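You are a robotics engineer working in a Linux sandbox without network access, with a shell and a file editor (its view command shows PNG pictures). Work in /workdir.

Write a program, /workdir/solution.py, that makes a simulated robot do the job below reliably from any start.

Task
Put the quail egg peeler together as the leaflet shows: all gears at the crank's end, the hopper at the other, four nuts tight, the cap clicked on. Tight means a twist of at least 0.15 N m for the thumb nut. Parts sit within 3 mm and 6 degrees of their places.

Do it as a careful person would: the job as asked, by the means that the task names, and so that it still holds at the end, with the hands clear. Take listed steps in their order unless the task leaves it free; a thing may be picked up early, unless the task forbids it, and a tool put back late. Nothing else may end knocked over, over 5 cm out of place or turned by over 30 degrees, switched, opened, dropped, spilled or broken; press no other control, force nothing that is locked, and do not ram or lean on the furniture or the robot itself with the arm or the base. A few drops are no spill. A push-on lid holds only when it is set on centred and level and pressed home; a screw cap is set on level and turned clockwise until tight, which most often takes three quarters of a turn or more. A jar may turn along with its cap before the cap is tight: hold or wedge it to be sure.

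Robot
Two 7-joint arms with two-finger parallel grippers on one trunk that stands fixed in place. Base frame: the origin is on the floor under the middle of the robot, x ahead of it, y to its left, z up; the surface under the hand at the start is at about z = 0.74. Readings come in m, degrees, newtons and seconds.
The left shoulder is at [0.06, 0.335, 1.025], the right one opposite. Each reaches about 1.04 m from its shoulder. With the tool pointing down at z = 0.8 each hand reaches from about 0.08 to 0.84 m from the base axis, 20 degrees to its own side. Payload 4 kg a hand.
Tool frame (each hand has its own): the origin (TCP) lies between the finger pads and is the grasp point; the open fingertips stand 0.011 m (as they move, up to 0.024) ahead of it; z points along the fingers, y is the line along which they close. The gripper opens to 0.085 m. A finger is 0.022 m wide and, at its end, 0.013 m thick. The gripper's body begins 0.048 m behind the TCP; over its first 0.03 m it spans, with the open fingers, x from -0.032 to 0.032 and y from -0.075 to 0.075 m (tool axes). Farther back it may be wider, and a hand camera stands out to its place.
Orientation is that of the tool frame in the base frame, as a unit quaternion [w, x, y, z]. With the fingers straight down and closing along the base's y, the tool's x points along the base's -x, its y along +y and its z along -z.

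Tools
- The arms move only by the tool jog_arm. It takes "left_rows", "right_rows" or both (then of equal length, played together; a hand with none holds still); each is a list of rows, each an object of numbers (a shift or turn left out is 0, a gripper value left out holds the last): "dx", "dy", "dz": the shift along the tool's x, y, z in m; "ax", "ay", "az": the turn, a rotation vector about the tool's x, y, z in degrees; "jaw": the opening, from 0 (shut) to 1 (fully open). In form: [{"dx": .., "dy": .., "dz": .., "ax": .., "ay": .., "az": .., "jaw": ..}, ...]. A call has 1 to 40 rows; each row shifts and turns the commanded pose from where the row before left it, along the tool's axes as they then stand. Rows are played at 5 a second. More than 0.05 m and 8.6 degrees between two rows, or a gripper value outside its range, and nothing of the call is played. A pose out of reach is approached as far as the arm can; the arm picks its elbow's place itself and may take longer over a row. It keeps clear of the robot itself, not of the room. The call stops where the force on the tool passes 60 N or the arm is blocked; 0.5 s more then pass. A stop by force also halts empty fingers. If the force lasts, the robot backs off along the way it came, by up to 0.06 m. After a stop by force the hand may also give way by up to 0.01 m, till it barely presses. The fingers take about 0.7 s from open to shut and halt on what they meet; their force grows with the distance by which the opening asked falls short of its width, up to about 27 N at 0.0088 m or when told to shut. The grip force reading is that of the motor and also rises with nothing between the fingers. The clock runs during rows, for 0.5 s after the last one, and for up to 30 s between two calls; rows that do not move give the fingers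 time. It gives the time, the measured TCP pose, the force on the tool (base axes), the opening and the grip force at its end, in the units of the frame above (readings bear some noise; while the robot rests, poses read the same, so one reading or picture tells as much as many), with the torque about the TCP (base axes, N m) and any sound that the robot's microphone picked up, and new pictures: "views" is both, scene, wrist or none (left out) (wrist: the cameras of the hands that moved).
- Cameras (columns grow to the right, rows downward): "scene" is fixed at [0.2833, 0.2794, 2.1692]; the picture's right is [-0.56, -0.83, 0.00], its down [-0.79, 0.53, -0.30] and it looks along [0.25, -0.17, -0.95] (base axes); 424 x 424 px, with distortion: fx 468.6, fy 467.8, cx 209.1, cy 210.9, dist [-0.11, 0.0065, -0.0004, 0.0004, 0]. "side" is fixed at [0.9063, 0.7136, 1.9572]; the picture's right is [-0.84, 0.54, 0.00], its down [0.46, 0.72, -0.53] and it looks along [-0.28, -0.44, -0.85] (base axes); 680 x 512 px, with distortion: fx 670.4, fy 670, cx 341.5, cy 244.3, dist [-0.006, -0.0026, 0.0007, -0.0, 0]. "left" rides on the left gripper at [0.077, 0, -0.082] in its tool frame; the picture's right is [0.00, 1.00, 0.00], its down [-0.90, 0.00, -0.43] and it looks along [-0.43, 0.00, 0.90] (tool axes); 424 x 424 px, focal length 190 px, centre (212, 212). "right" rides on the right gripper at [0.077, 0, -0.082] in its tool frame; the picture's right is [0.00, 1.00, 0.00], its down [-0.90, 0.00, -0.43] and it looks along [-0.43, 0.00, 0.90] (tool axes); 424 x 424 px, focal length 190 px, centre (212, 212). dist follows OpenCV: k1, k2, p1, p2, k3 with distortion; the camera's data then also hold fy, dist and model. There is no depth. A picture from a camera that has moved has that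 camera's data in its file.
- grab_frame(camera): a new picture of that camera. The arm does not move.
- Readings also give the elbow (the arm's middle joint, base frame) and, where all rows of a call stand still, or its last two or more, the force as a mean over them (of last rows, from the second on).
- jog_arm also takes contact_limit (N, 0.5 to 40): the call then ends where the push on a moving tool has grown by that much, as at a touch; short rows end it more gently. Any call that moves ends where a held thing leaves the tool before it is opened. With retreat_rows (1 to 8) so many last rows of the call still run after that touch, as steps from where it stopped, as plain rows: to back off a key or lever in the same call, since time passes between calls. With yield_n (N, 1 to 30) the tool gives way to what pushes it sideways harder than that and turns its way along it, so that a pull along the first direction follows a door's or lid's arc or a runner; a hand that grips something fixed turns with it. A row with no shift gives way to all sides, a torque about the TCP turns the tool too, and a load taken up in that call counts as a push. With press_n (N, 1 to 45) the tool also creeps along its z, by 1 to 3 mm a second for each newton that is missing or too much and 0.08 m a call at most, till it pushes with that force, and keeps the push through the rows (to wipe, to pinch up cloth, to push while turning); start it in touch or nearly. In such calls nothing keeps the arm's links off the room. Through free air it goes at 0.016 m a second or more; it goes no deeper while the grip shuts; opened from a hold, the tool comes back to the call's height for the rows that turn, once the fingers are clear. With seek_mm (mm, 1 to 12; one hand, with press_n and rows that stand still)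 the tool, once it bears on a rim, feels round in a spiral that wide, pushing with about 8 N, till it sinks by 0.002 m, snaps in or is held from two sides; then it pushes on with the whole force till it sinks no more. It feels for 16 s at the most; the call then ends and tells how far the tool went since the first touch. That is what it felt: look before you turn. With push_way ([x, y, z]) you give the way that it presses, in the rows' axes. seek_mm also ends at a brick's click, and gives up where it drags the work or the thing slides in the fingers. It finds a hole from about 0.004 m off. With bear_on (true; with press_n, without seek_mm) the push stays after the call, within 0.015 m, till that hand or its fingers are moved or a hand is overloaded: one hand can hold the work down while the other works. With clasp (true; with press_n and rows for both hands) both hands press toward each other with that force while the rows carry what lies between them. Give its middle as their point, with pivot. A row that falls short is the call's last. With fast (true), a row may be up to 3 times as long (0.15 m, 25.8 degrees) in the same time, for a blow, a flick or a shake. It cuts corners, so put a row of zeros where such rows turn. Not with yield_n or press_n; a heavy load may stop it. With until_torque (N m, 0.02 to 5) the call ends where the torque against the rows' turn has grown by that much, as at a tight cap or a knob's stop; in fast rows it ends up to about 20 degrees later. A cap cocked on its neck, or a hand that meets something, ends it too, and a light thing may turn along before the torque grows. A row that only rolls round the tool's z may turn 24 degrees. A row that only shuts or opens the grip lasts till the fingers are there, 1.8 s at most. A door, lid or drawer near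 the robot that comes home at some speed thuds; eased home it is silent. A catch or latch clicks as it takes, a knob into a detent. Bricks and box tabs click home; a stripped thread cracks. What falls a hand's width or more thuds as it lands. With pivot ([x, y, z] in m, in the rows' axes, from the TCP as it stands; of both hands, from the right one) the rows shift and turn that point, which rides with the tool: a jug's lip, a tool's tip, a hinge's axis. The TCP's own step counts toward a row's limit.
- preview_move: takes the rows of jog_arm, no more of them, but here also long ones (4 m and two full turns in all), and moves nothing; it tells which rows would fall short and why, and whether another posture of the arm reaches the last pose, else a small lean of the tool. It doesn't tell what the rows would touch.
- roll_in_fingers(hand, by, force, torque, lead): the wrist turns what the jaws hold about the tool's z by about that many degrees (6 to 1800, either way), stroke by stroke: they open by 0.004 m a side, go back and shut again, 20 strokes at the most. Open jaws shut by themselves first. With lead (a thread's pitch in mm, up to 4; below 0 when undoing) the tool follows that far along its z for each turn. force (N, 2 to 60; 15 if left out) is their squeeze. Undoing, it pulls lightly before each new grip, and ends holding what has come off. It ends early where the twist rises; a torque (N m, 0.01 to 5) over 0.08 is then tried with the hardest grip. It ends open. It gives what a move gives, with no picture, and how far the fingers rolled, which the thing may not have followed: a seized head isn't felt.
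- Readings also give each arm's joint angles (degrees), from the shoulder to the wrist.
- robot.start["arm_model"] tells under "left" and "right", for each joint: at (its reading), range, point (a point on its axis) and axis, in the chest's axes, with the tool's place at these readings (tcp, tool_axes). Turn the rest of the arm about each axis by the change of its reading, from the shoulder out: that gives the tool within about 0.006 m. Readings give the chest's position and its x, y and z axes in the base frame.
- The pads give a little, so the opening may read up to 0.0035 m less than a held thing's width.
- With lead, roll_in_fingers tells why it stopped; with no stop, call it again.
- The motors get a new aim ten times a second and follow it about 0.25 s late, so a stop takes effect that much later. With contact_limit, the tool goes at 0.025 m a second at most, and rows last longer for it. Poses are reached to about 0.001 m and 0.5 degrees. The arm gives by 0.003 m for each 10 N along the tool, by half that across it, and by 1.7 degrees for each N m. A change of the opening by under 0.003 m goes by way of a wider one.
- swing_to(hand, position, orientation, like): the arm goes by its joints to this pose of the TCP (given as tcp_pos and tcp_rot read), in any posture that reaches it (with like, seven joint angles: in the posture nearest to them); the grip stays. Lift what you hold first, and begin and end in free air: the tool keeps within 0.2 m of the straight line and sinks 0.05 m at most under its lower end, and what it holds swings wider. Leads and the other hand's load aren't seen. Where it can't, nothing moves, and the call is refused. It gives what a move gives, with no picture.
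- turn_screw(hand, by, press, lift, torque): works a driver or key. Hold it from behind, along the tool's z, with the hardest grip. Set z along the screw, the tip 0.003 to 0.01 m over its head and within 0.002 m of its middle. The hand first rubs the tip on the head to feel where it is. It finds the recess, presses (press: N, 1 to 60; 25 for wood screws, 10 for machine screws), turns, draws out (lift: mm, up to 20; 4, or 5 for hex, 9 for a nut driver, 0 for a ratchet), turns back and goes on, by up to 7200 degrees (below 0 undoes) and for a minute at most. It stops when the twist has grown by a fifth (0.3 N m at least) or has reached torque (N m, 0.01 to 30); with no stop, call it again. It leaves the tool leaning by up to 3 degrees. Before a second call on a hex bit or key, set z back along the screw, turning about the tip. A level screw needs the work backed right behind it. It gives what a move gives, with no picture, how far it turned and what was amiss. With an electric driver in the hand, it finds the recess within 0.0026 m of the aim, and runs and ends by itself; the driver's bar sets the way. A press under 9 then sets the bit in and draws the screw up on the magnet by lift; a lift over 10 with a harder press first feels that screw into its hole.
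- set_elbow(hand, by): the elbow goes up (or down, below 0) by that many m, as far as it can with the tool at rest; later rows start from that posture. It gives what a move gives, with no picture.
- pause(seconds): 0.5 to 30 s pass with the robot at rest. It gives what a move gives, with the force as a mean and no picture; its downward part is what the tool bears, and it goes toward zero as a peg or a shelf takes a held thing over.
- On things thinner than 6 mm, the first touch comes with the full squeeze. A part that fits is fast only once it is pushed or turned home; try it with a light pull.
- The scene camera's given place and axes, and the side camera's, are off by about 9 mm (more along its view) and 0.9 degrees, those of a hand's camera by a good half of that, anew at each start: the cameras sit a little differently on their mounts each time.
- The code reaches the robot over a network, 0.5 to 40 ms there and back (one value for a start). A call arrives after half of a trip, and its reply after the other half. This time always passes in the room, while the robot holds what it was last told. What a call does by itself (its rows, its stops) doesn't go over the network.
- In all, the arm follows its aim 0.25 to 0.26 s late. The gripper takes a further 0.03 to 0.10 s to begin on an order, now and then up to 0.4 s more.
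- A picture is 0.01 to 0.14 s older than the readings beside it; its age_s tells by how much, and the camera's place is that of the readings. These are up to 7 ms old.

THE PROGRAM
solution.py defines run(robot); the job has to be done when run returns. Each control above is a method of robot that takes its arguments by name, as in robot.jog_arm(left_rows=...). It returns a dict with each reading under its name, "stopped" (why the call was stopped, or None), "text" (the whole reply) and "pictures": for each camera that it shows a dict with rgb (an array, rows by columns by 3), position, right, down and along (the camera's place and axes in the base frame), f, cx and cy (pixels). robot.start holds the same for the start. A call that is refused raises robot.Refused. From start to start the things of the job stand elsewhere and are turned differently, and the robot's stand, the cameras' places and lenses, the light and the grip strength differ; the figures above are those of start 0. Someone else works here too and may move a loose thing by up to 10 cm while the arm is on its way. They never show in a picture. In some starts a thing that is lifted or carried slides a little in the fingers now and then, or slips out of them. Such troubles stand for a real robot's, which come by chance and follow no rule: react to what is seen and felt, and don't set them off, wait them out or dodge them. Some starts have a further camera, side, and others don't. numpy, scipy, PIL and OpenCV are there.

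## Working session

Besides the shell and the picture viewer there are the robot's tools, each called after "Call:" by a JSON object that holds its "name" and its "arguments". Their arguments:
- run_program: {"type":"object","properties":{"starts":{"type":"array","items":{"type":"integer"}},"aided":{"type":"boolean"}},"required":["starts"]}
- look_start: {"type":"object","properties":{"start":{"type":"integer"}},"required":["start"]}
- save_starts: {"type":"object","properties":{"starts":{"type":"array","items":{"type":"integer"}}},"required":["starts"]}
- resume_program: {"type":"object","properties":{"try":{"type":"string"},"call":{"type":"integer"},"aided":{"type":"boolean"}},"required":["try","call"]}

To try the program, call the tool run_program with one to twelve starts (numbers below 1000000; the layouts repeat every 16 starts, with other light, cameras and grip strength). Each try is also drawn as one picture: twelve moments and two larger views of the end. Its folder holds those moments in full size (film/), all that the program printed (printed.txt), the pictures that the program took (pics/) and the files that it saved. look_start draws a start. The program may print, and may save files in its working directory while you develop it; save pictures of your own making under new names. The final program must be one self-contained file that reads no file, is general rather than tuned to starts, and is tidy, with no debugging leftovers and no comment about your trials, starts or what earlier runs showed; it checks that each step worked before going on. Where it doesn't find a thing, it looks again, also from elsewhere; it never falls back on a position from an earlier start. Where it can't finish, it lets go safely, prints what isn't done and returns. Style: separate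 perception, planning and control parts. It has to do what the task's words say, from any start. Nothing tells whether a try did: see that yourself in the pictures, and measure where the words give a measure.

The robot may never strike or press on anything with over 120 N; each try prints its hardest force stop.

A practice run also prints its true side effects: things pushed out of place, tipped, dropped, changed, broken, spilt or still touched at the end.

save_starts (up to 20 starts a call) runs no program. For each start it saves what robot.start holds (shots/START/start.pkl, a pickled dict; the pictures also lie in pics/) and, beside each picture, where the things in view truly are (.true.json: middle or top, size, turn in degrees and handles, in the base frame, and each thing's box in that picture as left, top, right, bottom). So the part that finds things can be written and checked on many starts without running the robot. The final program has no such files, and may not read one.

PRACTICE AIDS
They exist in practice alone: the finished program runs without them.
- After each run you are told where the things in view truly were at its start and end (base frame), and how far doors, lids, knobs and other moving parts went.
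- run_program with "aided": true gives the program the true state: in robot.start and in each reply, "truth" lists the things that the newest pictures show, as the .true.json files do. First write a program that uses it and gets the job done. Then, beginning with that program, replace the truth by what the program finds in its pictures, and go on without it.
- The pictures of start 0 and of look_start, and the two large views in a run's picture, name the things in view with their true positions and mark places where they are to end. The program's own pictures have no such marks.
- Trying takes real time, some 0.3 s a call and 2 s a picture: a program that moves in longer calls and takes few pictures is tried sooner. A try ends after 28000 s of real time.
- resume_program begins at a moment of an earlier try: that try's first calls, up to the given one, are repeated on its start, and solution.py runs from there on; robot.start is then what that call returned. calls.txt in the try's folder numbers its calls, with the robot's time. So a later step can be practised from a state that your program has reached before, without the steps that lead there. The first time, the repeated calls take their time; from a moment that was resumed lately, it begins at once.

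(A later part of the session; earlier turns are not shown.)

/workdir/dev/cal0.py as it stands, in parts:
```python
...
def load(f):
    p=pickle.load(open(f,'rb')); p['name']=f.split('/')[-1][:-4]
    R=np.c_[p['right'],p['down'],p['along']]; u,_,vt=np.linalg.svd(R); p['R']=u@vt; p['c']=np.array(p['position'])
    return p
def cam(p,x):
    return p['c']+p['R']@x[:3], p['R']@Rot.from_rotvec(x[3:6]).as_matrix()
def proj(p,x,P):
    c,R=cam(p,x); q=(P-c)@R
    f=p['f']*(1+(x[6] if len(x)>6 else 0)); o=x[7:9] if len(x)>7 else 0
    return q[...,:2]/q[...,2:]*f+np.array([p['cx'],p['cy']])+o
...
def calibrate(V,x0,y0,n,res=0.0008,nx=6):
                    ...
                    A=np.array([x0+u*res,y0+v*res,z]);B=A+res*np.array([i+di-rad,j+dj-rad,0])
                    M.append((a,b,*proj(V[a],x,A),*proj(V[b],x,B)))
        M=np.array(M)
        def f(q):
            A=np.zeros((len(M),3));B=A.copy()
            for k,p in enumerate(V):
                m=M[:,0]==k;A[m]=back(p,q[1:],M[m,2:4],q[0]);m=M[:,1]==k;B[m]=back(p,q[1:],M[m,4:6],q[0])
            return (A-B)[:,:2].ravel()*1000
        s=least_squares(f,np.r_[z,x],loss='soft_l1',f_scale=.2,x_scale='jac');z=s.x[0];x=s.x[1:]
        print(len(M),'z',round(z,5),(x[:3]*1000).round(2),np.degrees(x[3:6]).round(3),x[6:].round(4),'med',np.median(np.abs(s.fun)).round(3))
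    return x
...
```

View /workdir/v/b.png

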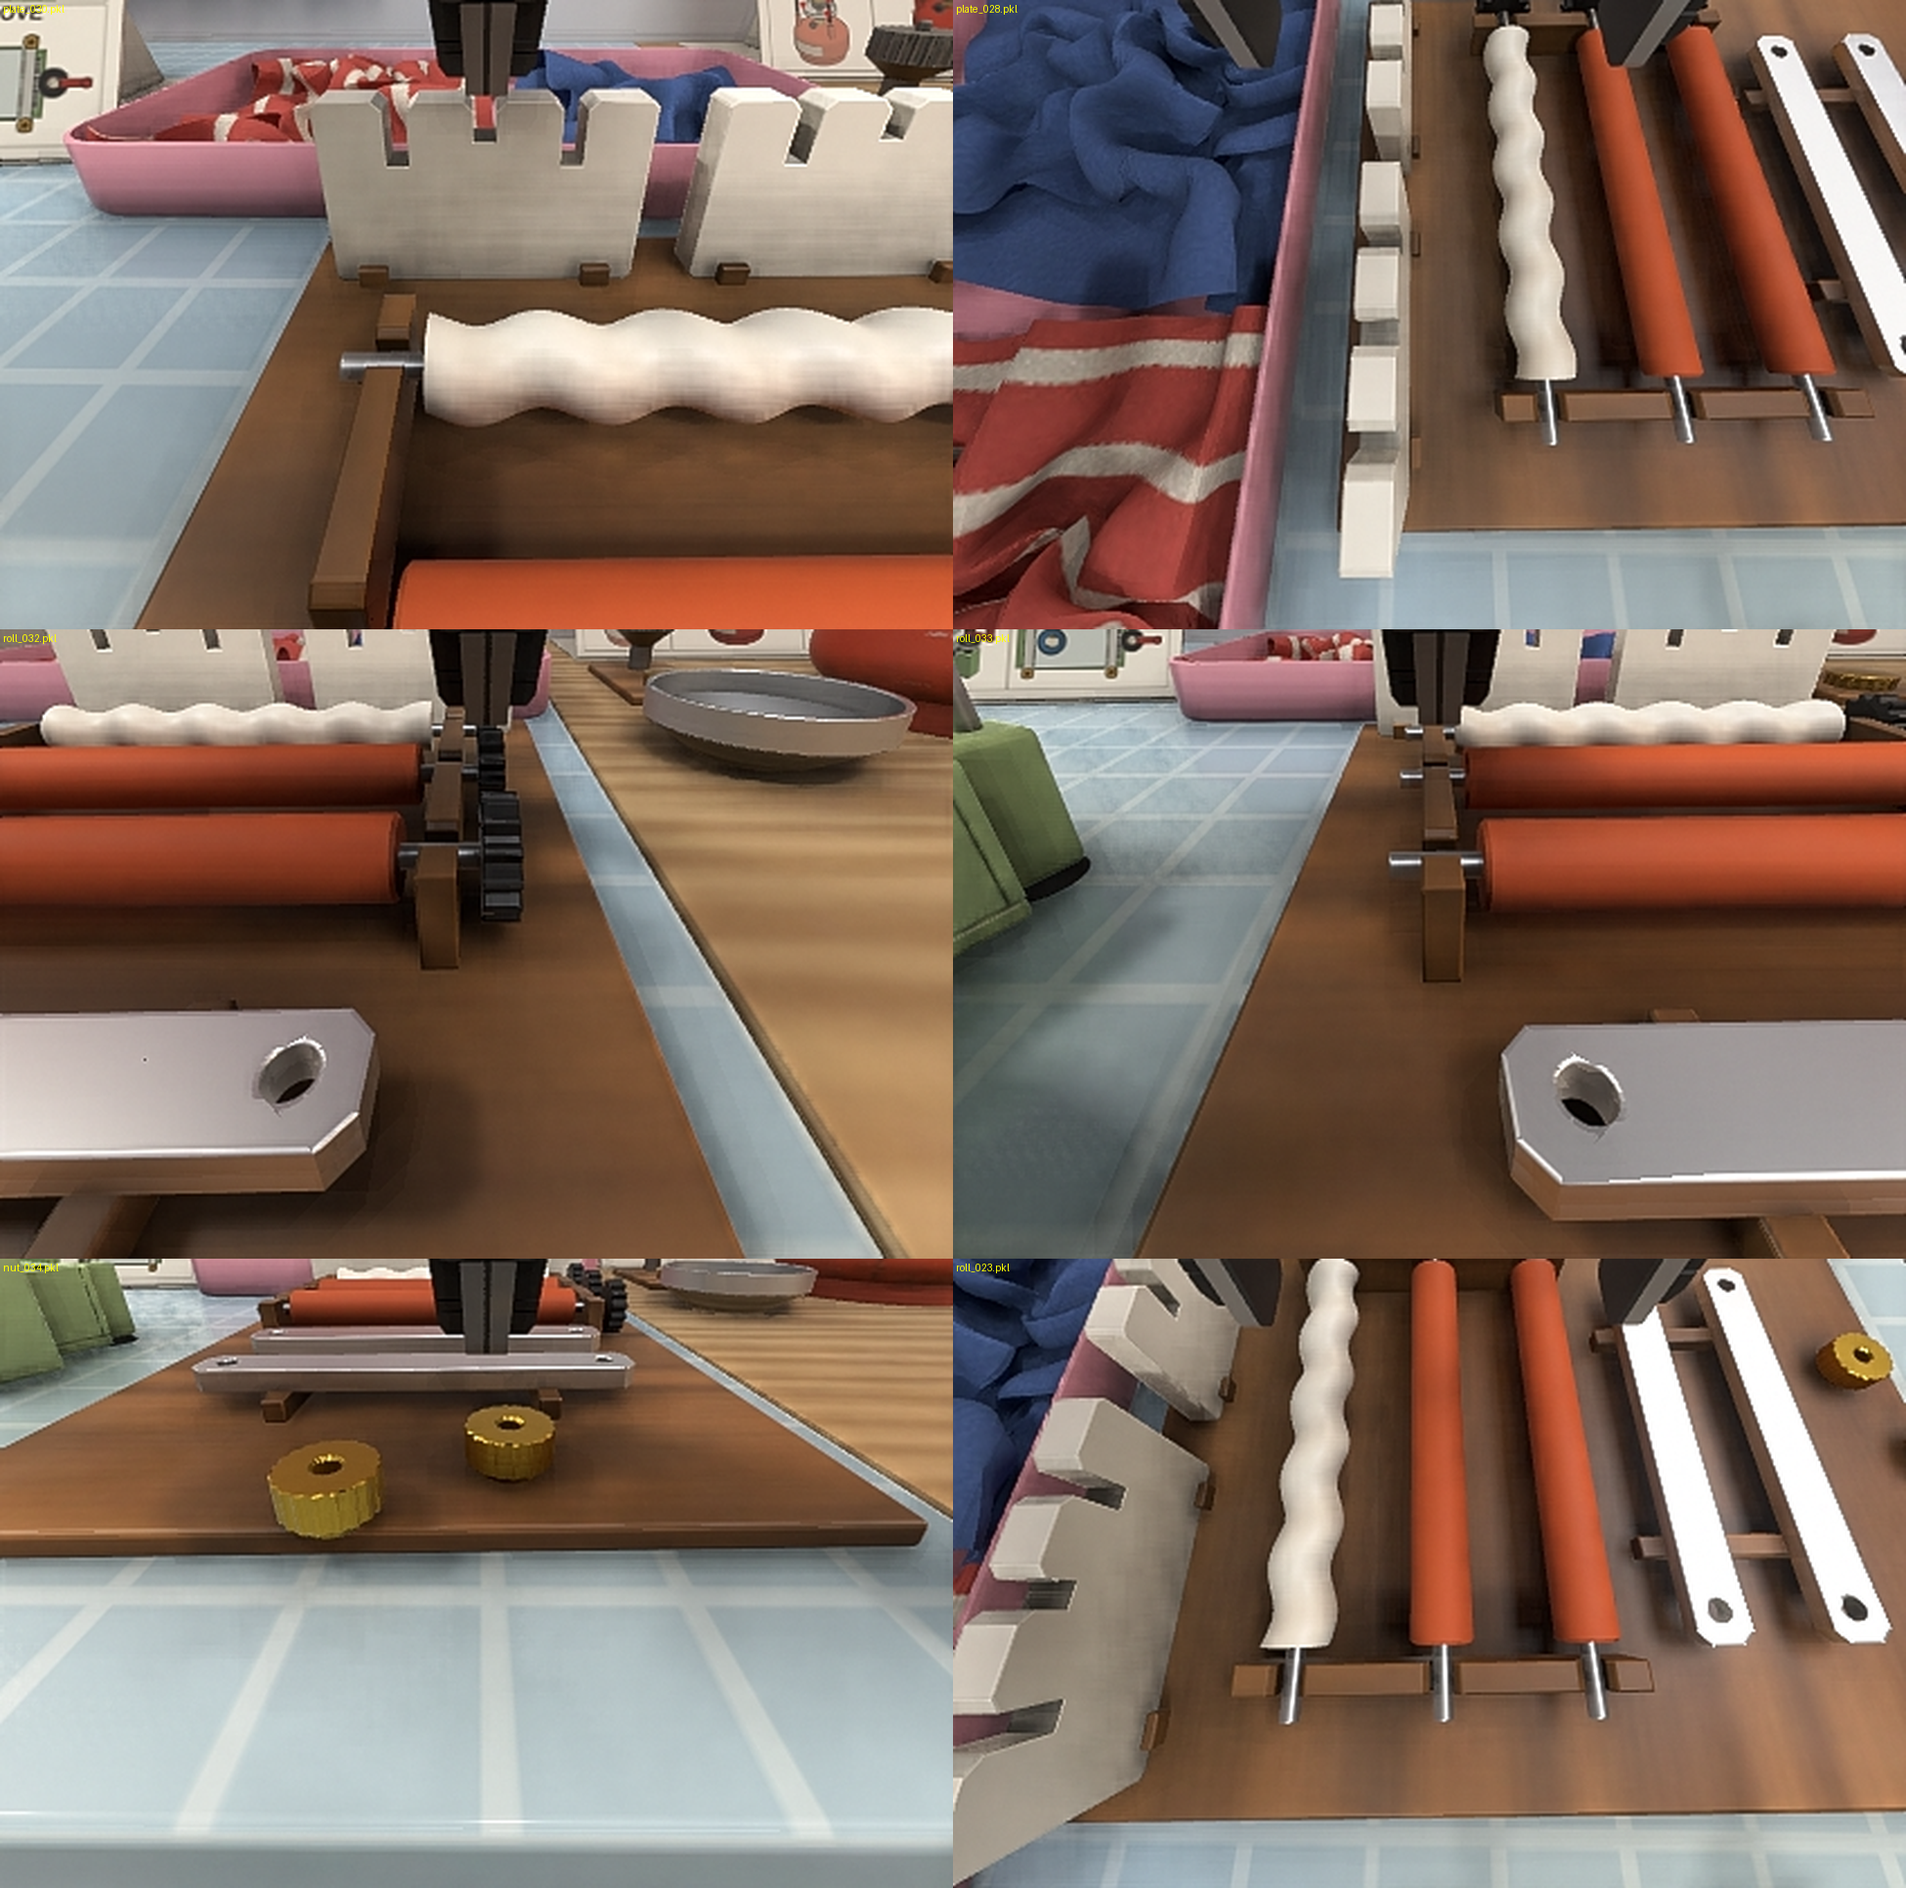

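```bash
cd /workdir && sed -i "s/p\['c'\]=np.array(p\['position'\])/p['c']=np.array(p['position']); p['cx']-=.5; p['cy']-=.5/" dev/cal0.py && cat > dev/t1.py <<'EOF'
import sys; sys.path.insert(0,'dev')
from cal0 import *
V=[load(f) for f in sorted(glob.glob('runs/004_start0/hous*.pkl'))+glob.glob('runs/005_start0/hin_00[1-4].pkl')]
xl=calibrate(V,0.42,-0.2,650)
V=[load(f) for f in sorted(glob.glob('runs/005_start0/hous*.pkl'))]
xr=calibrate(V,0.42,-0.2,650)
pickle.dump(dict(left=xl,right=xr),open('dev/cal_start0.pkl','wb'))
EOF
python3 dev/t1.py
cat > dev/meas.py <<'EOF'
import sys; sys.path.insert(0,'/workdir/dev')
from cal0 import *
from PIL import Image, ImageDraw
CAL=pickle.load(open('/workdir/dev/cal_start0.pkl','rb'))
def V(name):
    run,n=name.split('/'); p=load(glob.glob(f'/workdir/runs/{run}_*/{n}.pkl')[0])
    k=int(n.split('_')[1]); p['hand']='left' if (k<32 if run=='004' else k<14) else 'right'; p['x']=CAL[p['hand']]; return p
def rz(d): return Rot.from_euler('z',d,degrees=True).as_matrix()
def ortho(p,o,yaw,plane,val,ur,vr,s=8,title=''):
    # plane 'z': u=x,v=y ; 'y': u=x,v=z ; 'x': u=y,v=z  (mm)
    u,v=np.meshgrid(np.arange(ur[0],ur[1],1/s),np.arange(vr[1],vr[0],-1/s)); w=np.full_like(u,val)
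    L=dict(z=(u,v,w),y=(u,w,v),x=(w,u,v))[plane]
    P=np.stack(L,-1)/1000@rz(yaw).T+o
    uv=proj(p,p['x'],P).astype(np.float32)
    a=cv2.remap(p['rgb'],uv[...,0],uv[...,1],cv2.INTER_CUBIC)
    im=Image.fromarray(a).convert('RGBA'); ov=Image.new('RGBA',im.size); d=ImageDraw.Draw(ov)
    for t in range(int(np.ceil(ur[0]/10))*10,int(ur[1]),10):
        x=(t-ur[0])*s; d.line([(x,0),(x,im.height)],fill=(255,0,255,90)); d.text((x+2,2),str(t),fill=(255,0,255,255))
    for t in range(int(np.ceil(vr[0]/10))*10,int(vr[1]),10):
        y=(vr[1]-t)*s; d.line([(0,y),(im.width,y)],fill=(255,0,255,90)); d.text((2,y+1),str(t),fill=(255,0,255,255))
    d.text((30,14),f"{p['name']} {plane}={val}",fill=(255,255,0,255))
    return Image.alpha_composite(im,ov).convert('RGB')
def sheet(ims,cols,out='/workdir/v/a.png'):
    w=max(i.width for i in ims)+4;h=max(i.height for i in ims)+4
    W=Image.new('RGB',(w*cols,h*((len(ims)+cols-1)//cols)))
    for i,m in enumerate(ims): W.paste(m,(w*(i%cols),h*(i//cols)))
    W.save(out)
def tri(obs):
    A=np.zeros((3,3));b=np.zeros(3)
    for p,uv in obs:
        c,R=cam(p,p['x']); r=R@np.r_[(np.array(uv)-[p['cx'],p['cy']])/p['f'],1]; r/=np.linalg.norm(r)
        M=np.eye(3)-np.outer(r,r);A+=M;b+=M@c
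    return np.linalg.solve(A,b)
EOF
python3 - <<'EOF'
import sys; sys.path.insert(0,'/workdir/dev')
from meas import *
s=2.279
def px(x,y): return ((x%966)/s-.5,(y%966)/s-.5)
a,b,c,d=[V('004/hous_00%d'%k) for k in (2,4,6,9)]
P=dict(post=tri([(a,px(484,243)),(b,px(1741,581)),(c,px(483,1729)),(d,px(1764,1456))]),
s1=tri([(a,px(298,370)),(b,px(1636,378)),(c,px(617,1614)),(d,px(1615,1293))]),
s2=tri([(a,px(355,690)),(b,px(1178,371)),(c,px(689,1243)),(d,px(1215,1289))]),
s3=tri([(a,px(666,372)),(c,px(350,1615))]),
s4=tri([(a,px(606,692)),(c,px(286,1239))]),
c1=tri([(a,px(358,292)),(b,px(1639,383)),(c,px(574,1583)),(d,px(1625,1350))]),
c2=tri([(a,px(396,655)),(b,px(1195,379)),(c,px(621,1179)),(d,px(1217,1346))]))
o=(P['s1']+P['s2']+P['s3']+P['s4'])/4;o[2]=.74;v=P['s1']-P['s2']+P['s3']-P['s4'];yaw=np.degrees(np.arctan2(v[1],v[0]));print(o,yaw)
for k,p in P.items(): print(k,((p-o)@rz(yaw)*1000).round(1))
sheet([ortho(V('005/hin_001'),o,yaw,'z',42,(40,150),(-5,85)),ortho(V('005/hin_003'),o,yaw,'z',42,(40,150),(-5,85)),ortho(V('005/hin_007'),o,yaw,'y',-68,(40,150),(-5,105)),ortho(V('005/hin_008'),o,yaw,'y',-68,(40,150),(-5,105))],2)
EOF
```

```text
2701 z 0.73994 [-0.85 -1.14 -2.77] [ 0.069  0.206 -0.004] [] med 0.19
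2624 z 0.73988 [-0.83 -1.18 -2.81] [ 0.062  0.203 -0.011] [] med 0.181
2477 z 0.7399 [-0.83 -1.16 -2.82] [ 0.064  0.204 -0.004] [] med 0.171
633 z 0.74177 [ 1.25  0.65 11.28] [0.22  0.665 0.14 ] [] med 0.178
612 z 0.74123 [1.25 0.73 9.22] [0.244 0.671 0.149] [] med 0.159
569 z 0.74131 [1.25 0.75 9.28] [0.246 0.669 0.166] [] med 0.154
[0.62841185 0.06053307 0.74      ] -112.28532283825437
post [124.9  -0.3 130.2]
s1 [85.3 67.8 96.8]
s2 [-85.5  68.2  95.8]
s3 [ 85.5 -67.8  97.8]
s4 [-85.3 -68.2  96.3]
c1 [109.6  55.9  47.5]
c2 [-108.8   55.2   48.9]
```

View /workdir/v/a.png

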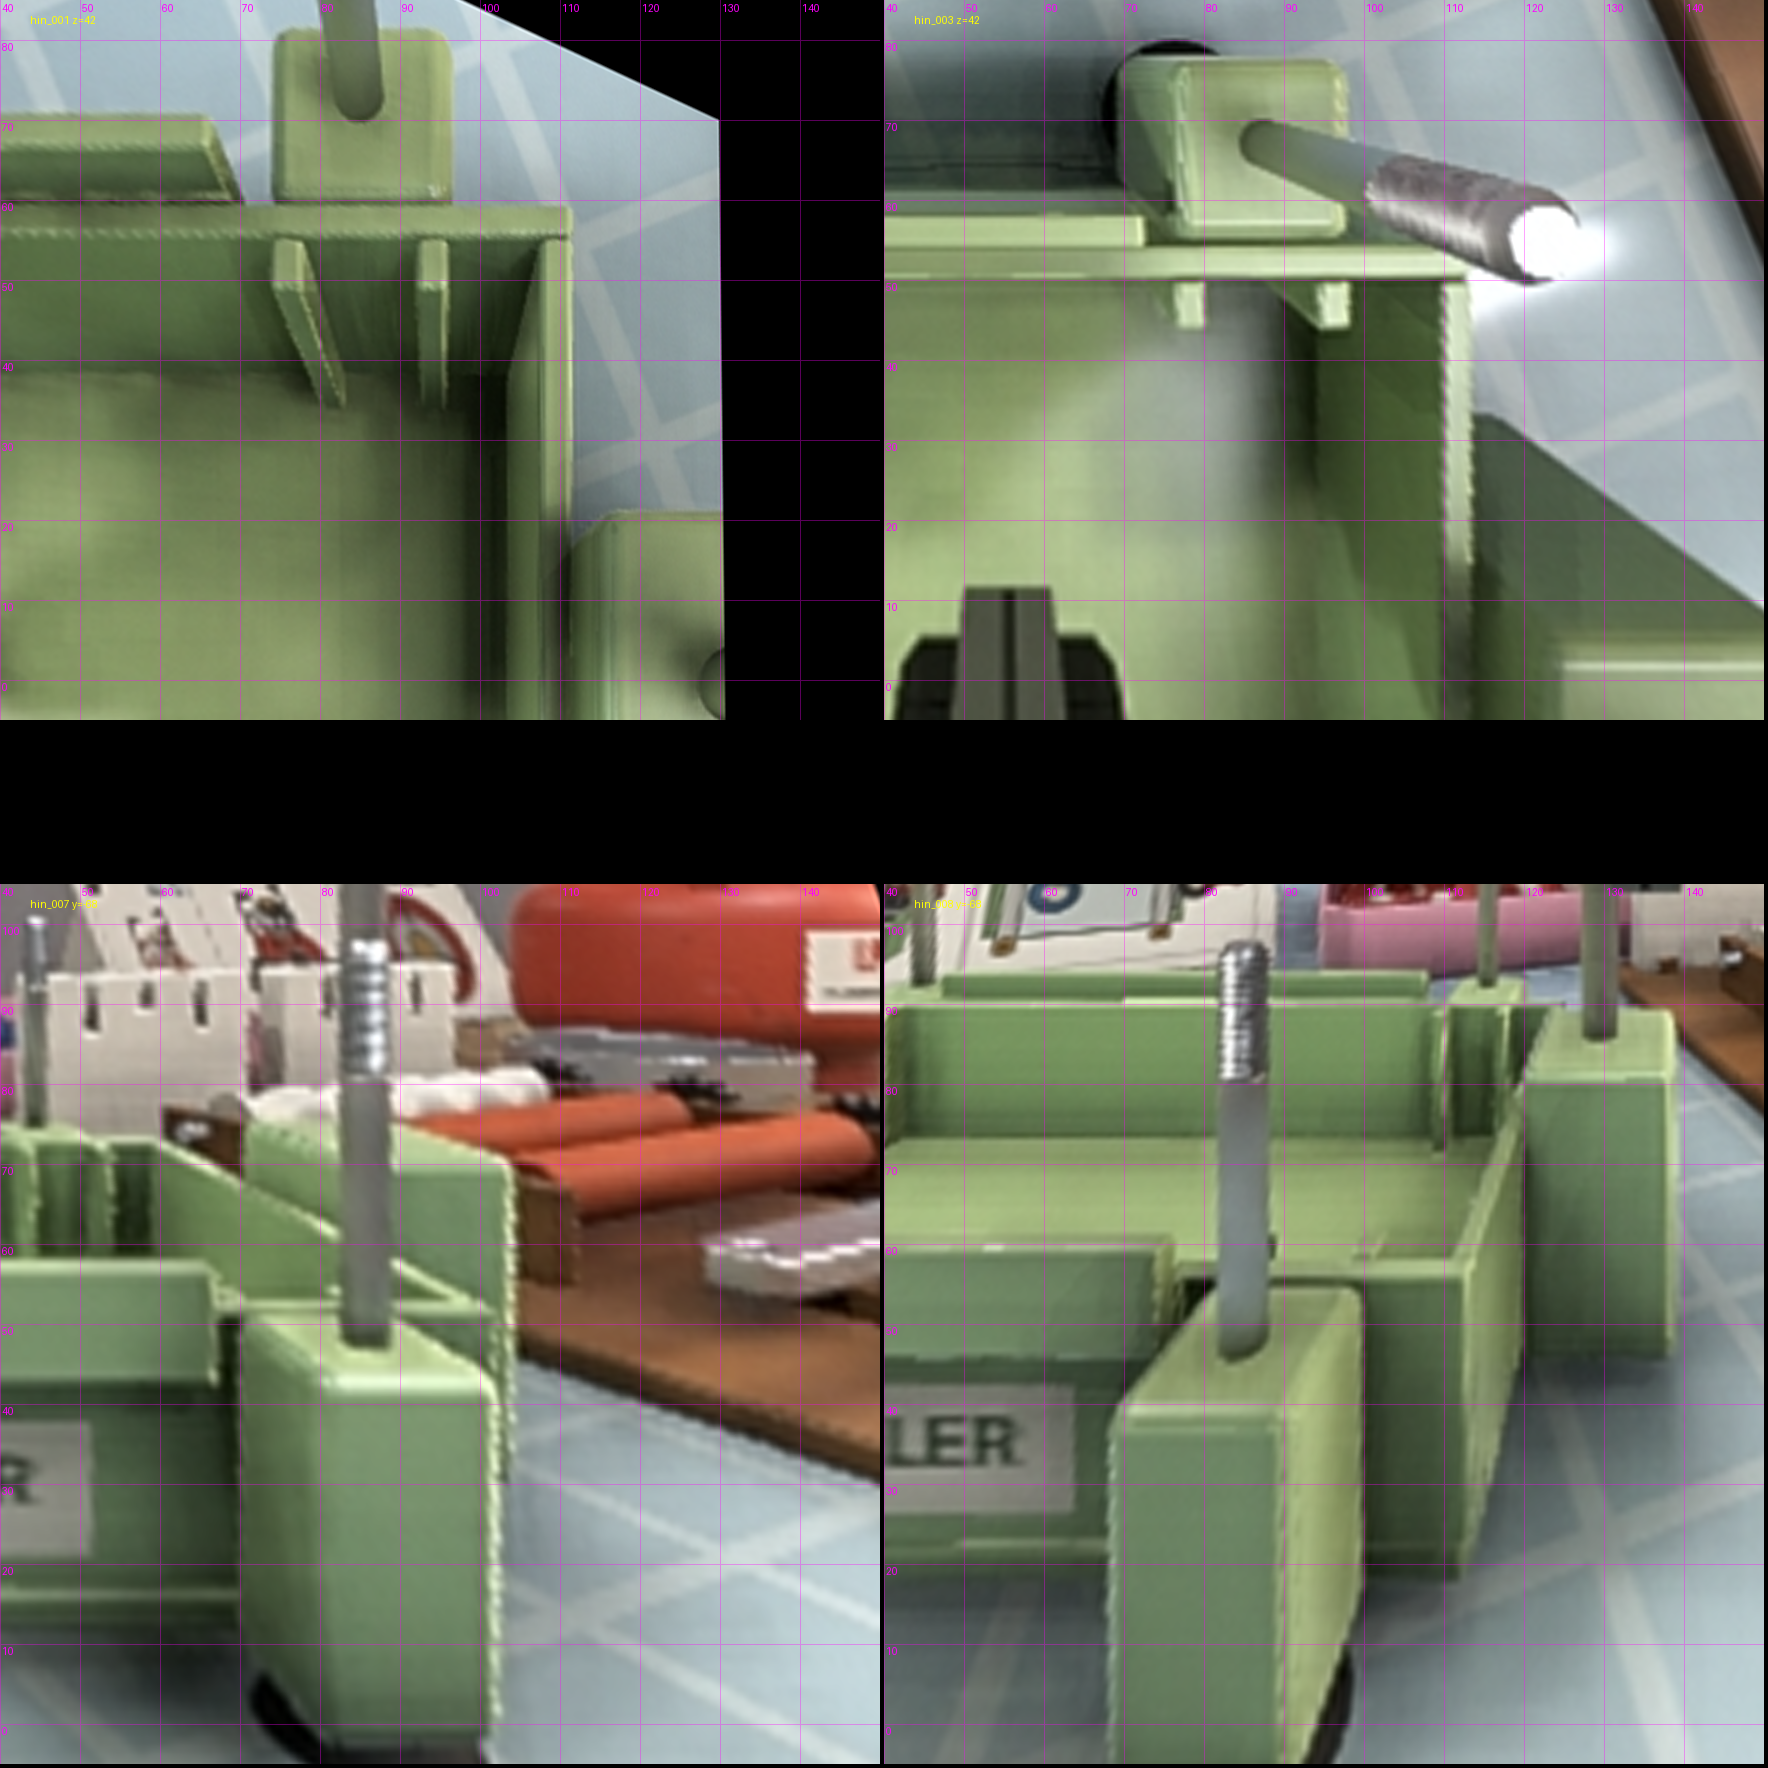

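```bash
cd /workdir; python3 -c "
import pickle, json, numpy as np
from PIL import Image
W=Image.new('RGB',(424*4,230*8))
for s in range(16):
    d=pickle.load(open(f'shots/{s}/start.pkl','rb'))
    for k,c in enumerate(('right','left')):
        W.paste(Image.fromarray(d['pictures'][c]['rgb'][90:320]),(424*((s%2)*2+k),230*(s//2)))
    print(s,[d['pictures'][c]['f'] for c in ('right','left')],[ 'dist' in d['pictures'][c] for c in ('right','left')],d['arm_model']['left']['point'][0], end='; ')
W.save('v/a.png')
"
```

```text
0 [190.4, 190.4] [False, False] [0.06, 0.33, -0.1284]; 1 [190.4, 190.4] [False, False] [0.06, 0.33, -0.1284]; 2 [190.4, 190.4] [False, False] [0.06, 0.33, -0.1284]; 3 [190.4, 190.4] [False, False] [0.06, 0.33, -0.1284]; 4 [190.4, 190.4] [False, False] [0.06, 0.33, -0.1284]; 5 [190.4, 190.4] [False, False] [0.06, 0.33, -0.1284]; 6 [190.4, 190.4] [False, False] [0.06, 0.33, -0.1284]; 7 [190.4, 190.4] [False, False] [0.06, 0.33, -0.1284]; 8 [190.4, 190.4] [False, False] [0.06, 0.33, -0.1284]; 9 [190.4, 190.4] [False, False] [0.06, 0.33, -0.1284]; 10 [190.4, 190.4] [False, False] [0.06, 0.33, -0.1284]; 11 [190.4, 190.4] [False, False] [0.06, 0.33, -0.1284]; 12 [190.4, 190.4] [False, False] [0.06, 0.33, -0.1284]; 13 [190.4, 190.4] [False, False] [0.06, 0.33, -0.1284]; 14 [190.4, 190.4] [False, False] [0.06, 0.33, -0.1284]; 15 [190.4, 190.4] [False, False] [0.06, 0.33, -0.1284]; 
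```

View /workdir/v/a.png

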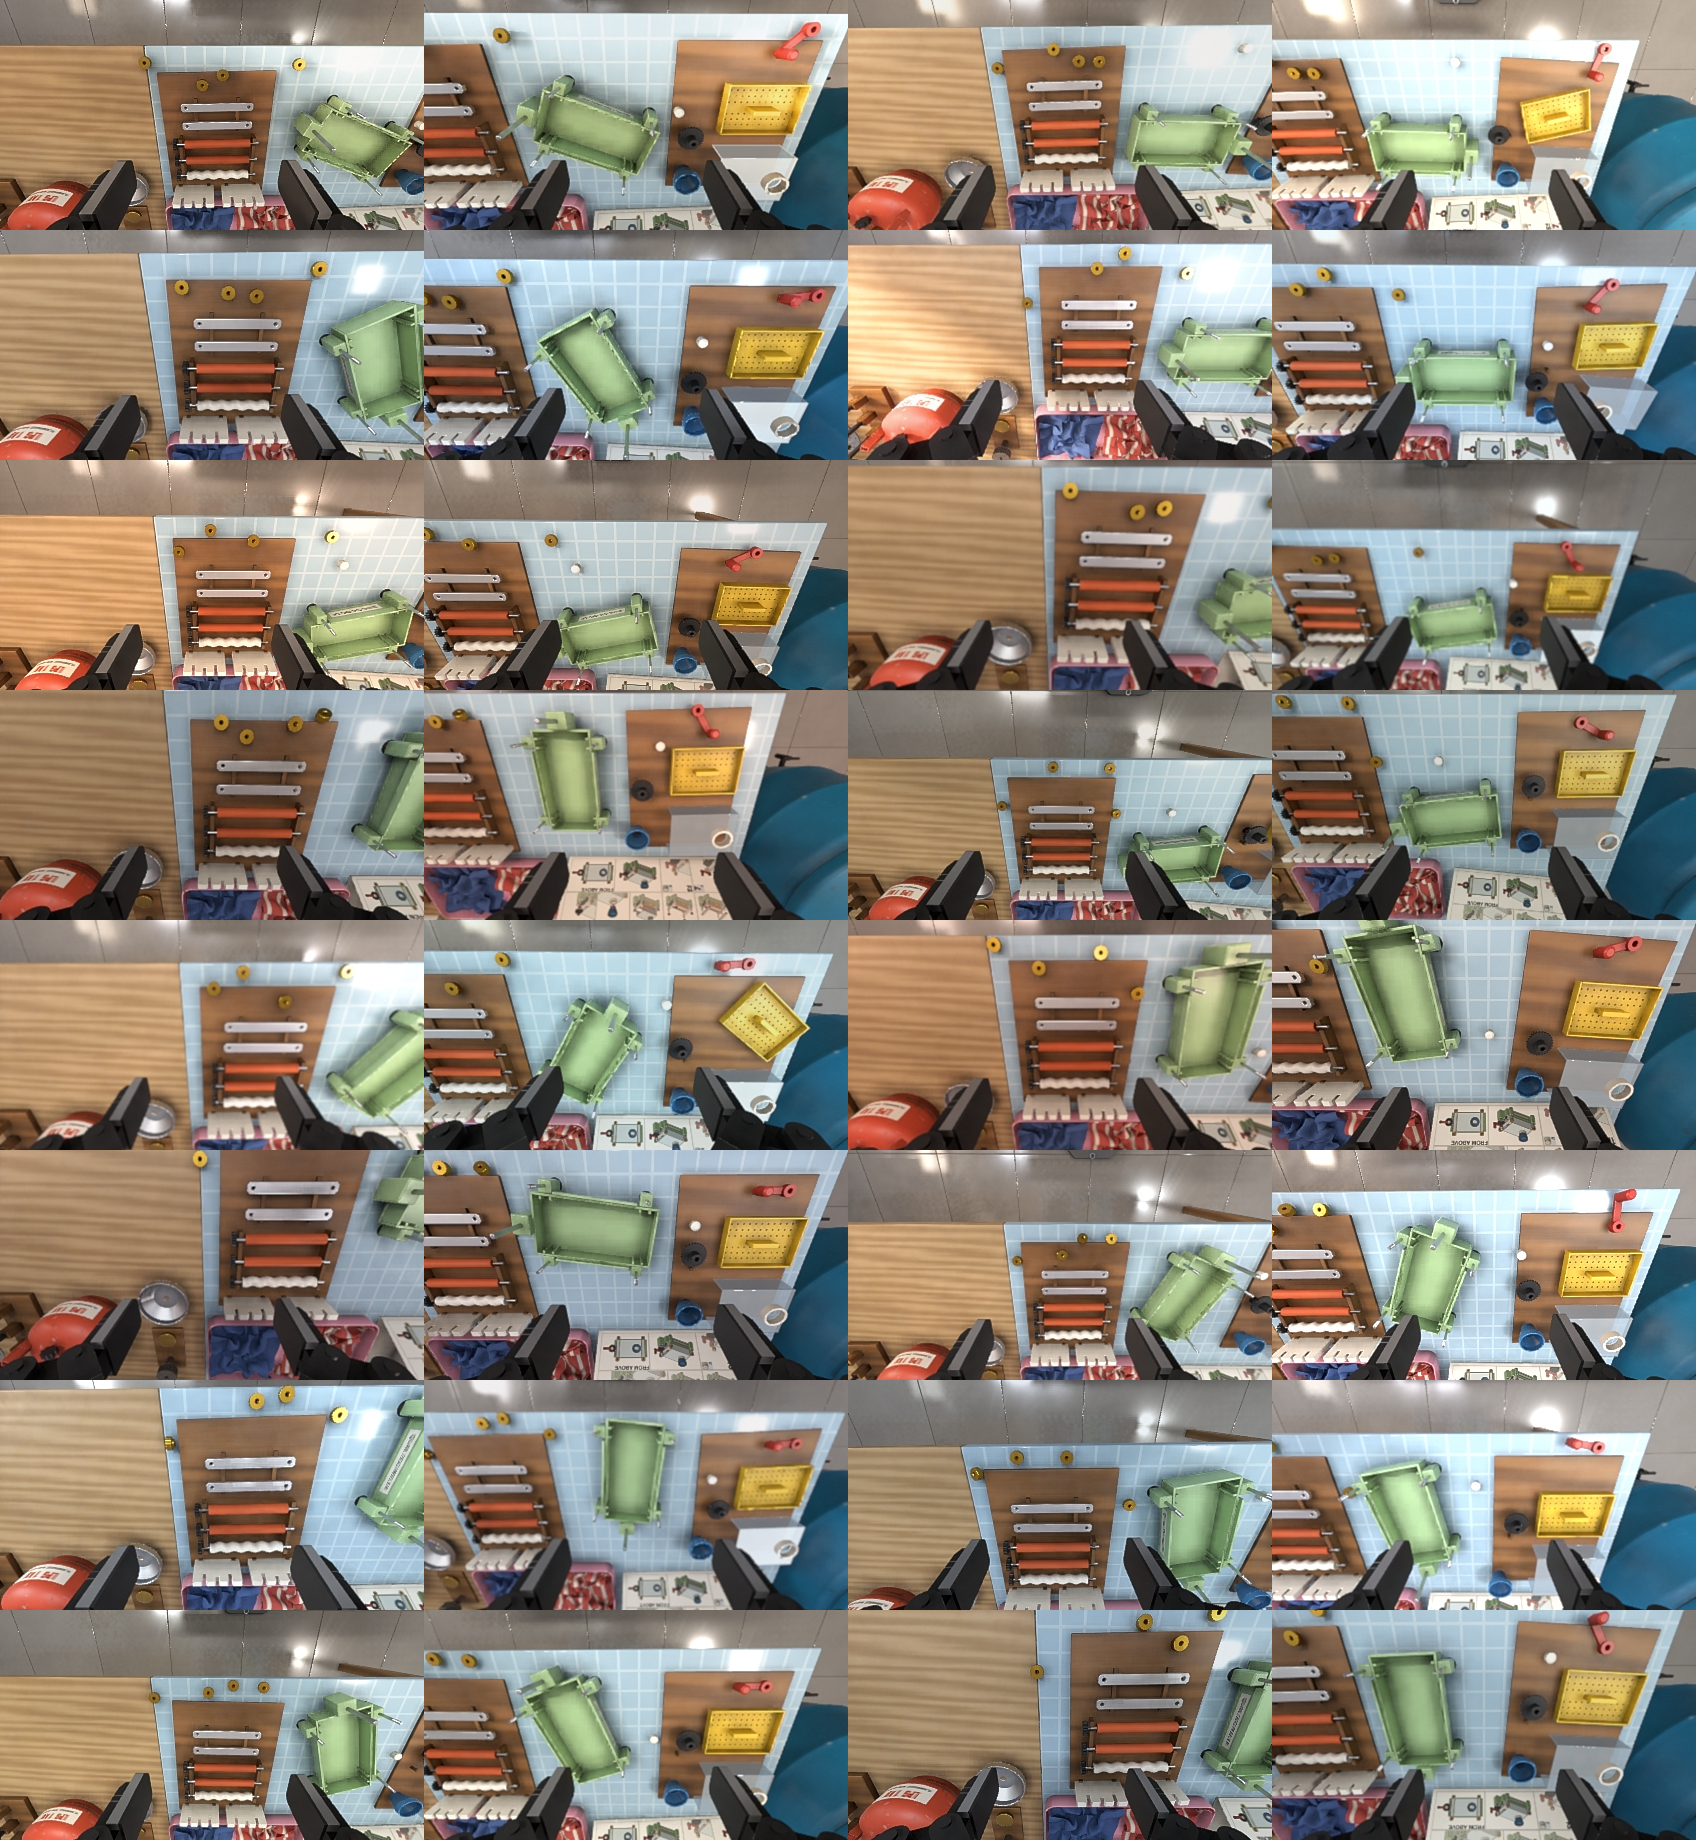

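```bash
cd /workdir && sed -i 's/back(p,q\[1:\],M\[m,2:4\],q\[0\])/back(p,q[1:],M[m,2:4],.74)/; s/back(p,q\[1:\],M\[m,4:6\],q\[0\])/back(p,q[1:],M[m,4:6],.74)/; s/z=s.x\[0\];//' dev/cal0.py && python3 dev/t1.py && python3 - <<'EOF'
import sys; sys.path.insert(0,'/workdir/dev')
from meas import *
pl=np.array([.7785,-.189,.748]); ro=np.array([.632,-.257,.748]); ba=np.array([.586,-.255,.748]); wo=np.array([.724,-.255,.748])
sheet([ortho(V('005/plate_030'),pl,-88.7,'y',-6,(-60,60),(-5,75)),ortho(V('005/plate_028'),pl,-88.7,'z',66,(-60,60),(-30,30)),
ortho(V('005/roll_032'),ro,-88.7,'y',0,(0,115),(-10,40)),ortho(V('005/roll_033'),ro,-88.7,'y',0,(-115,0),(-10,40)),
ortho(V('004/roll_040'),ro,-88.7,'z',18,(0,115),(-30,30)),ortho(V('004/roll_040'),ro,-88.7,'z',18,(-115,0),(-30,30)),
ortho(V('004/roll_040'),ba,-88.7,'z',16,(0,115),(-20,20)),ortho(V('005/plate_030'),wo,-88.7,'y',0,(-115,0),(-5,40)),
],2)
EOF
```

```text
2701 z 0.74 [-0.86 -1.11 -2.75] [ 0.072  0.207 -0.004] [] med 0.19
2636 z 0.74 [-0.84 -1.1  -2.72] [ 0.073  0.204 -0.004] [] med 0.184
2450 z 0.74 [-0.84 -1.11 -2.78] [ 0.07   0.205 -0.009] [] med 0.177
633 z 0.74 [1.19 0.41 6.55] [0.213 0.689 0.078] [] med 0.2
657 z 0.74 [1.18 0.5  6.13] [0.228 0.69  0.096] [] med 0.18
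609 z 0.74 [1.18 0.49 6.12] [0.226 0.691 0.119] [] med 0.18
```

View /workdir/v/a.png

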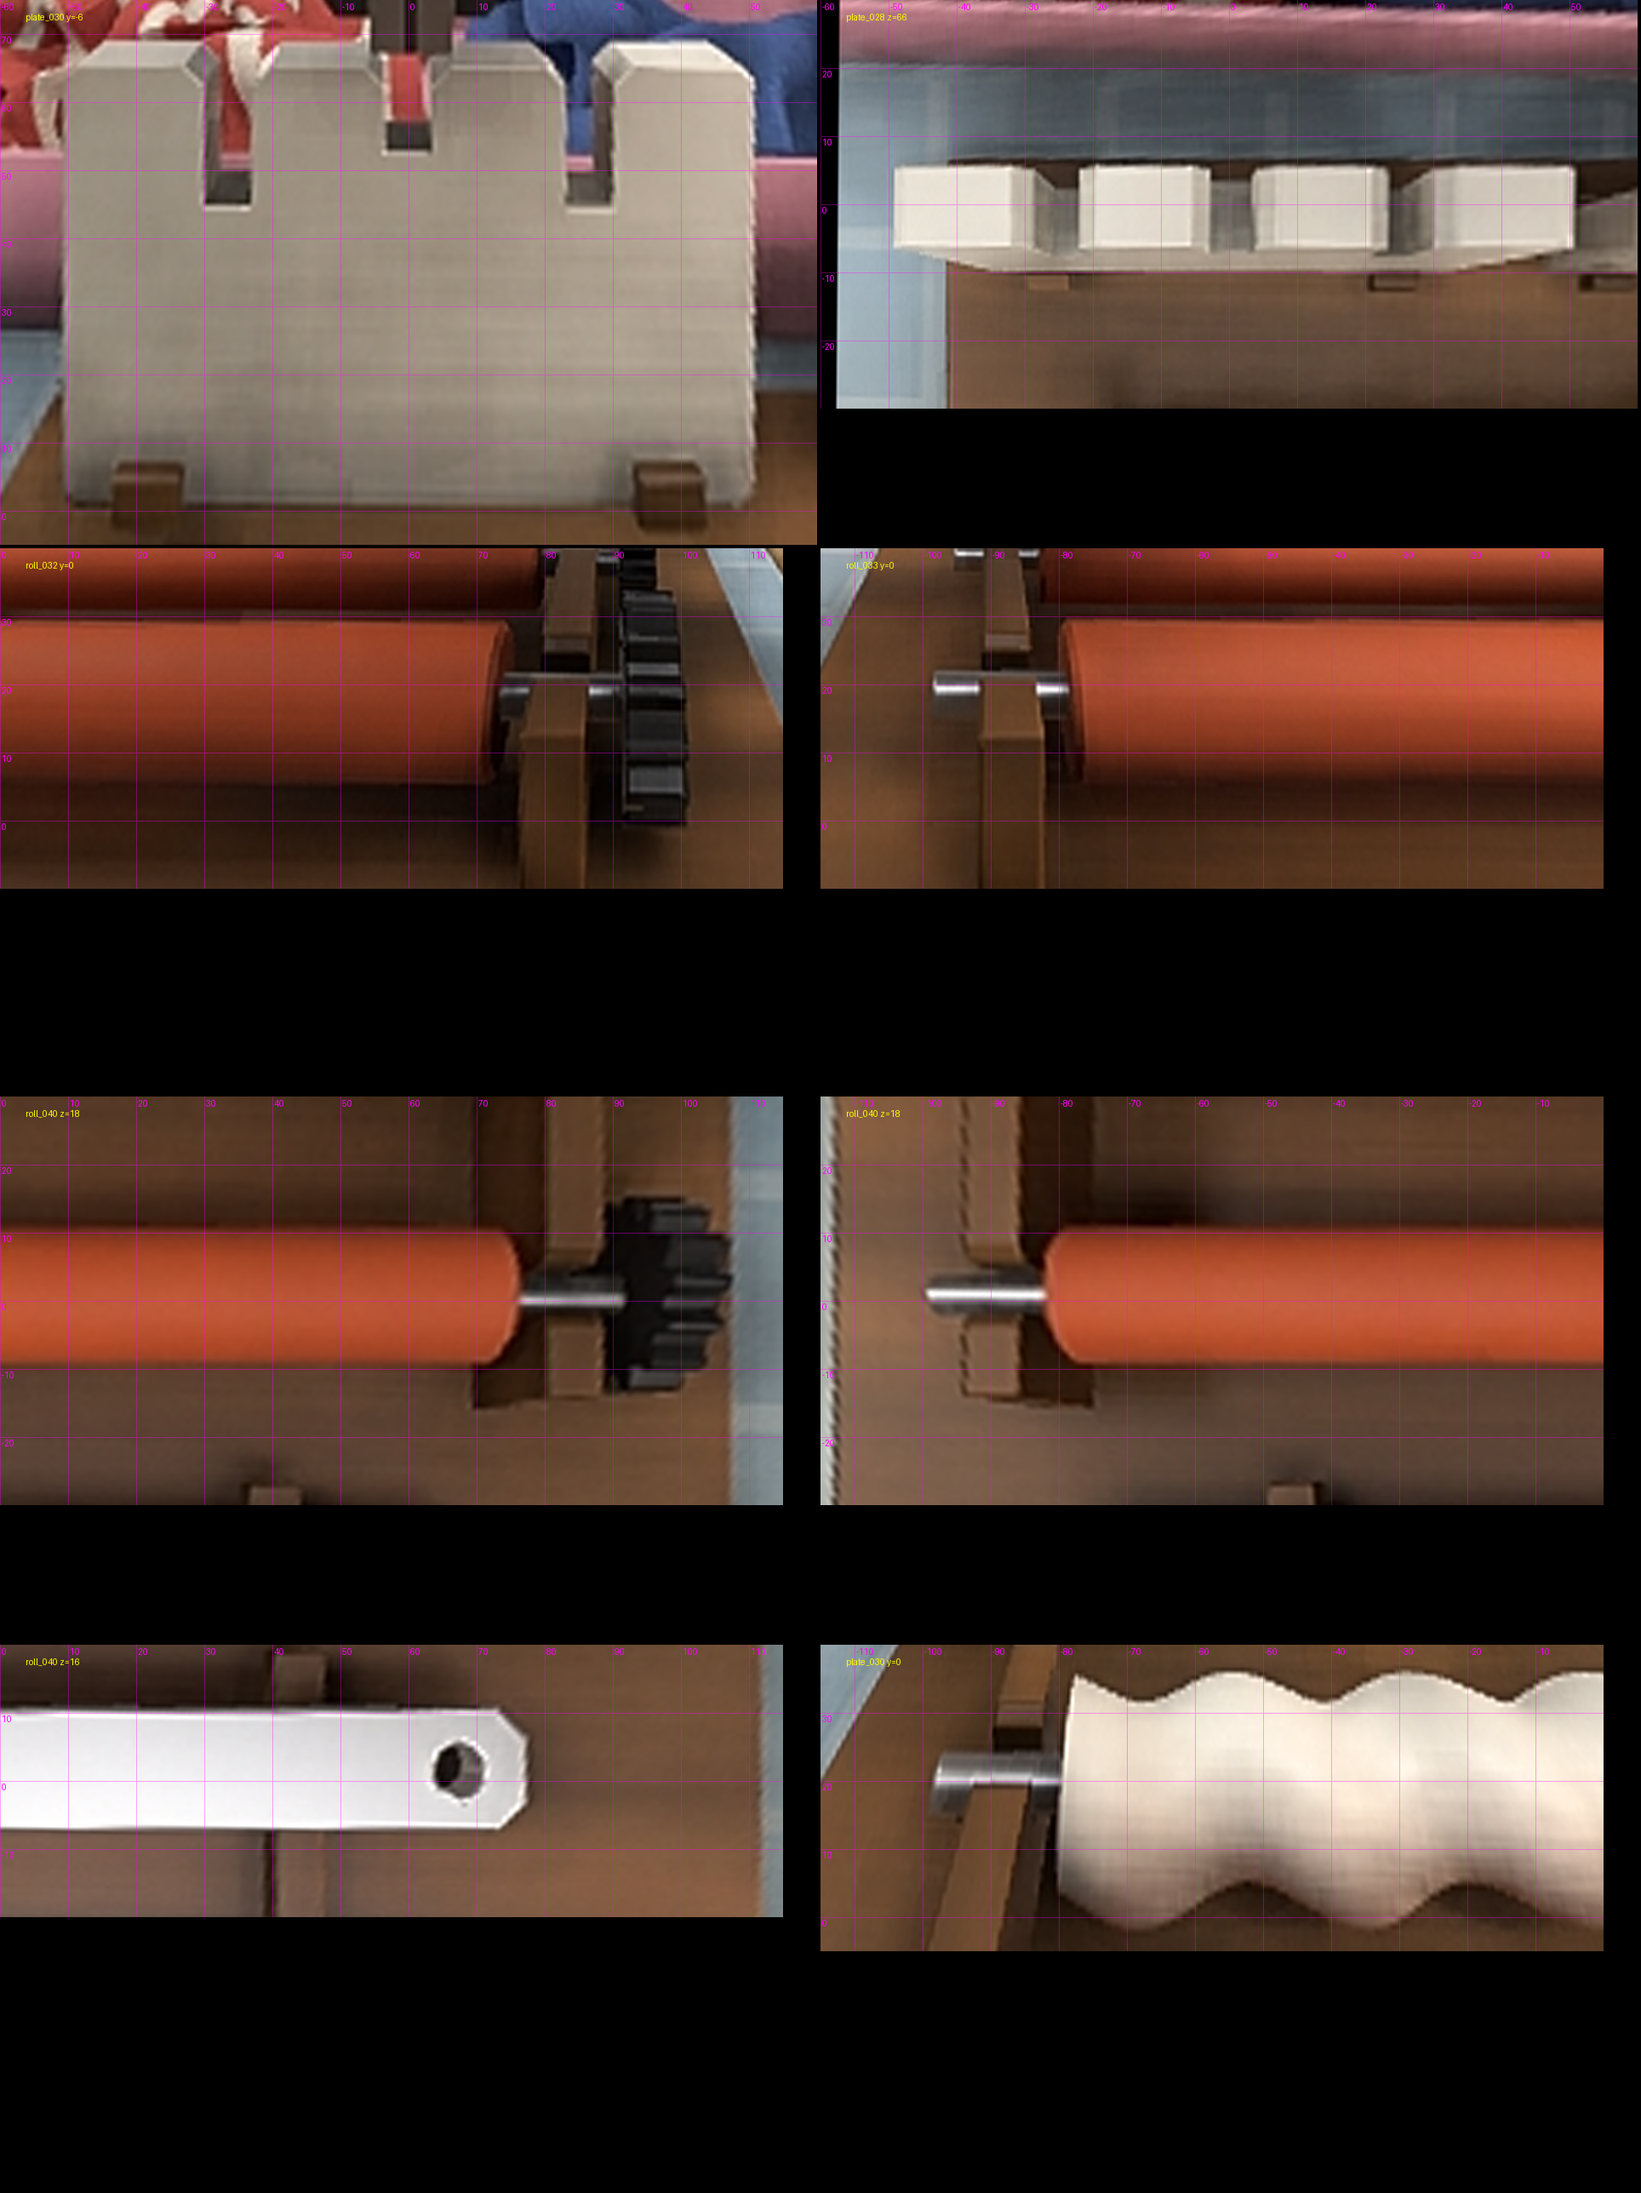

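```bash
cd /workdir && python3 - <<'EOF'
import sys; sys.path.insert(0,'/workdir/dev')
from meas import *
def facing(p,o):
    d=o-p['c']; return np.degrees(np.arctan2(d[1],d[0]))-90
ge=np.array([.64,.245,.748]); ho=np.array([.74,.245,.748]); hd=np.array([.725,.376,.748]); ba=np.array([.583,.376,.748]); cr=np.array([.462,.405,.748])
ca=np.array([.5895,.2225,.748]); nu=np.array([.474,-.246,.748])
def side(n,o,r,h,s=8):
    p=V(n); return ortho(p,o,facing(p,o),'y',0,(-r,r),(-10,h),s)
ims=[side('005/hopper_011',ge,35,58),side('005/gear_009',ge,35,58),side('005/hopper_011',ho,35,58),
side('005/gear_009',ca,17.5,24,16),side('005/nut_034',nu,17.5,24,16),side('005/hin_007',ho,35,58),
ortho(V('005/hood_012'),hd,-90,'y',0,(-85,-15),(20,88)),ortho(V('004/hood_024'),hd,-90,'z',68,(-80,-10),(-34,34)),ortho(V('005/hood_012'),hd,-90,'x',73.5,(-70,0),(-5,63)),
ortho(V('004/basket_021'),ba,-90,'z',34,(-35,35),(-34,34)),ortho(V('004/basket_021'),ba,-90,'z',18,(20,90),(-8,60)),ortho(V('005/gear_009'),ba,-90,'y',-50.5,(20,90),(-8,60))]
sheet(ims,3)
sheet([ortho(V('004/crank_01%d'%k),cr,-45,'z',10,(-45,45),(-25,25),10) for k in (6,7,8,9)]+[ortho(V('004/basket_021'),cr,-45,'y',0,(-45,45),(-5,45),10),ortho(V('005/hin_004'),cr,-45,'y',0,(-45,45),(-5,45),10)],2,'/workdir/v/b.png')
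EOF
```

```text
(no output)
```

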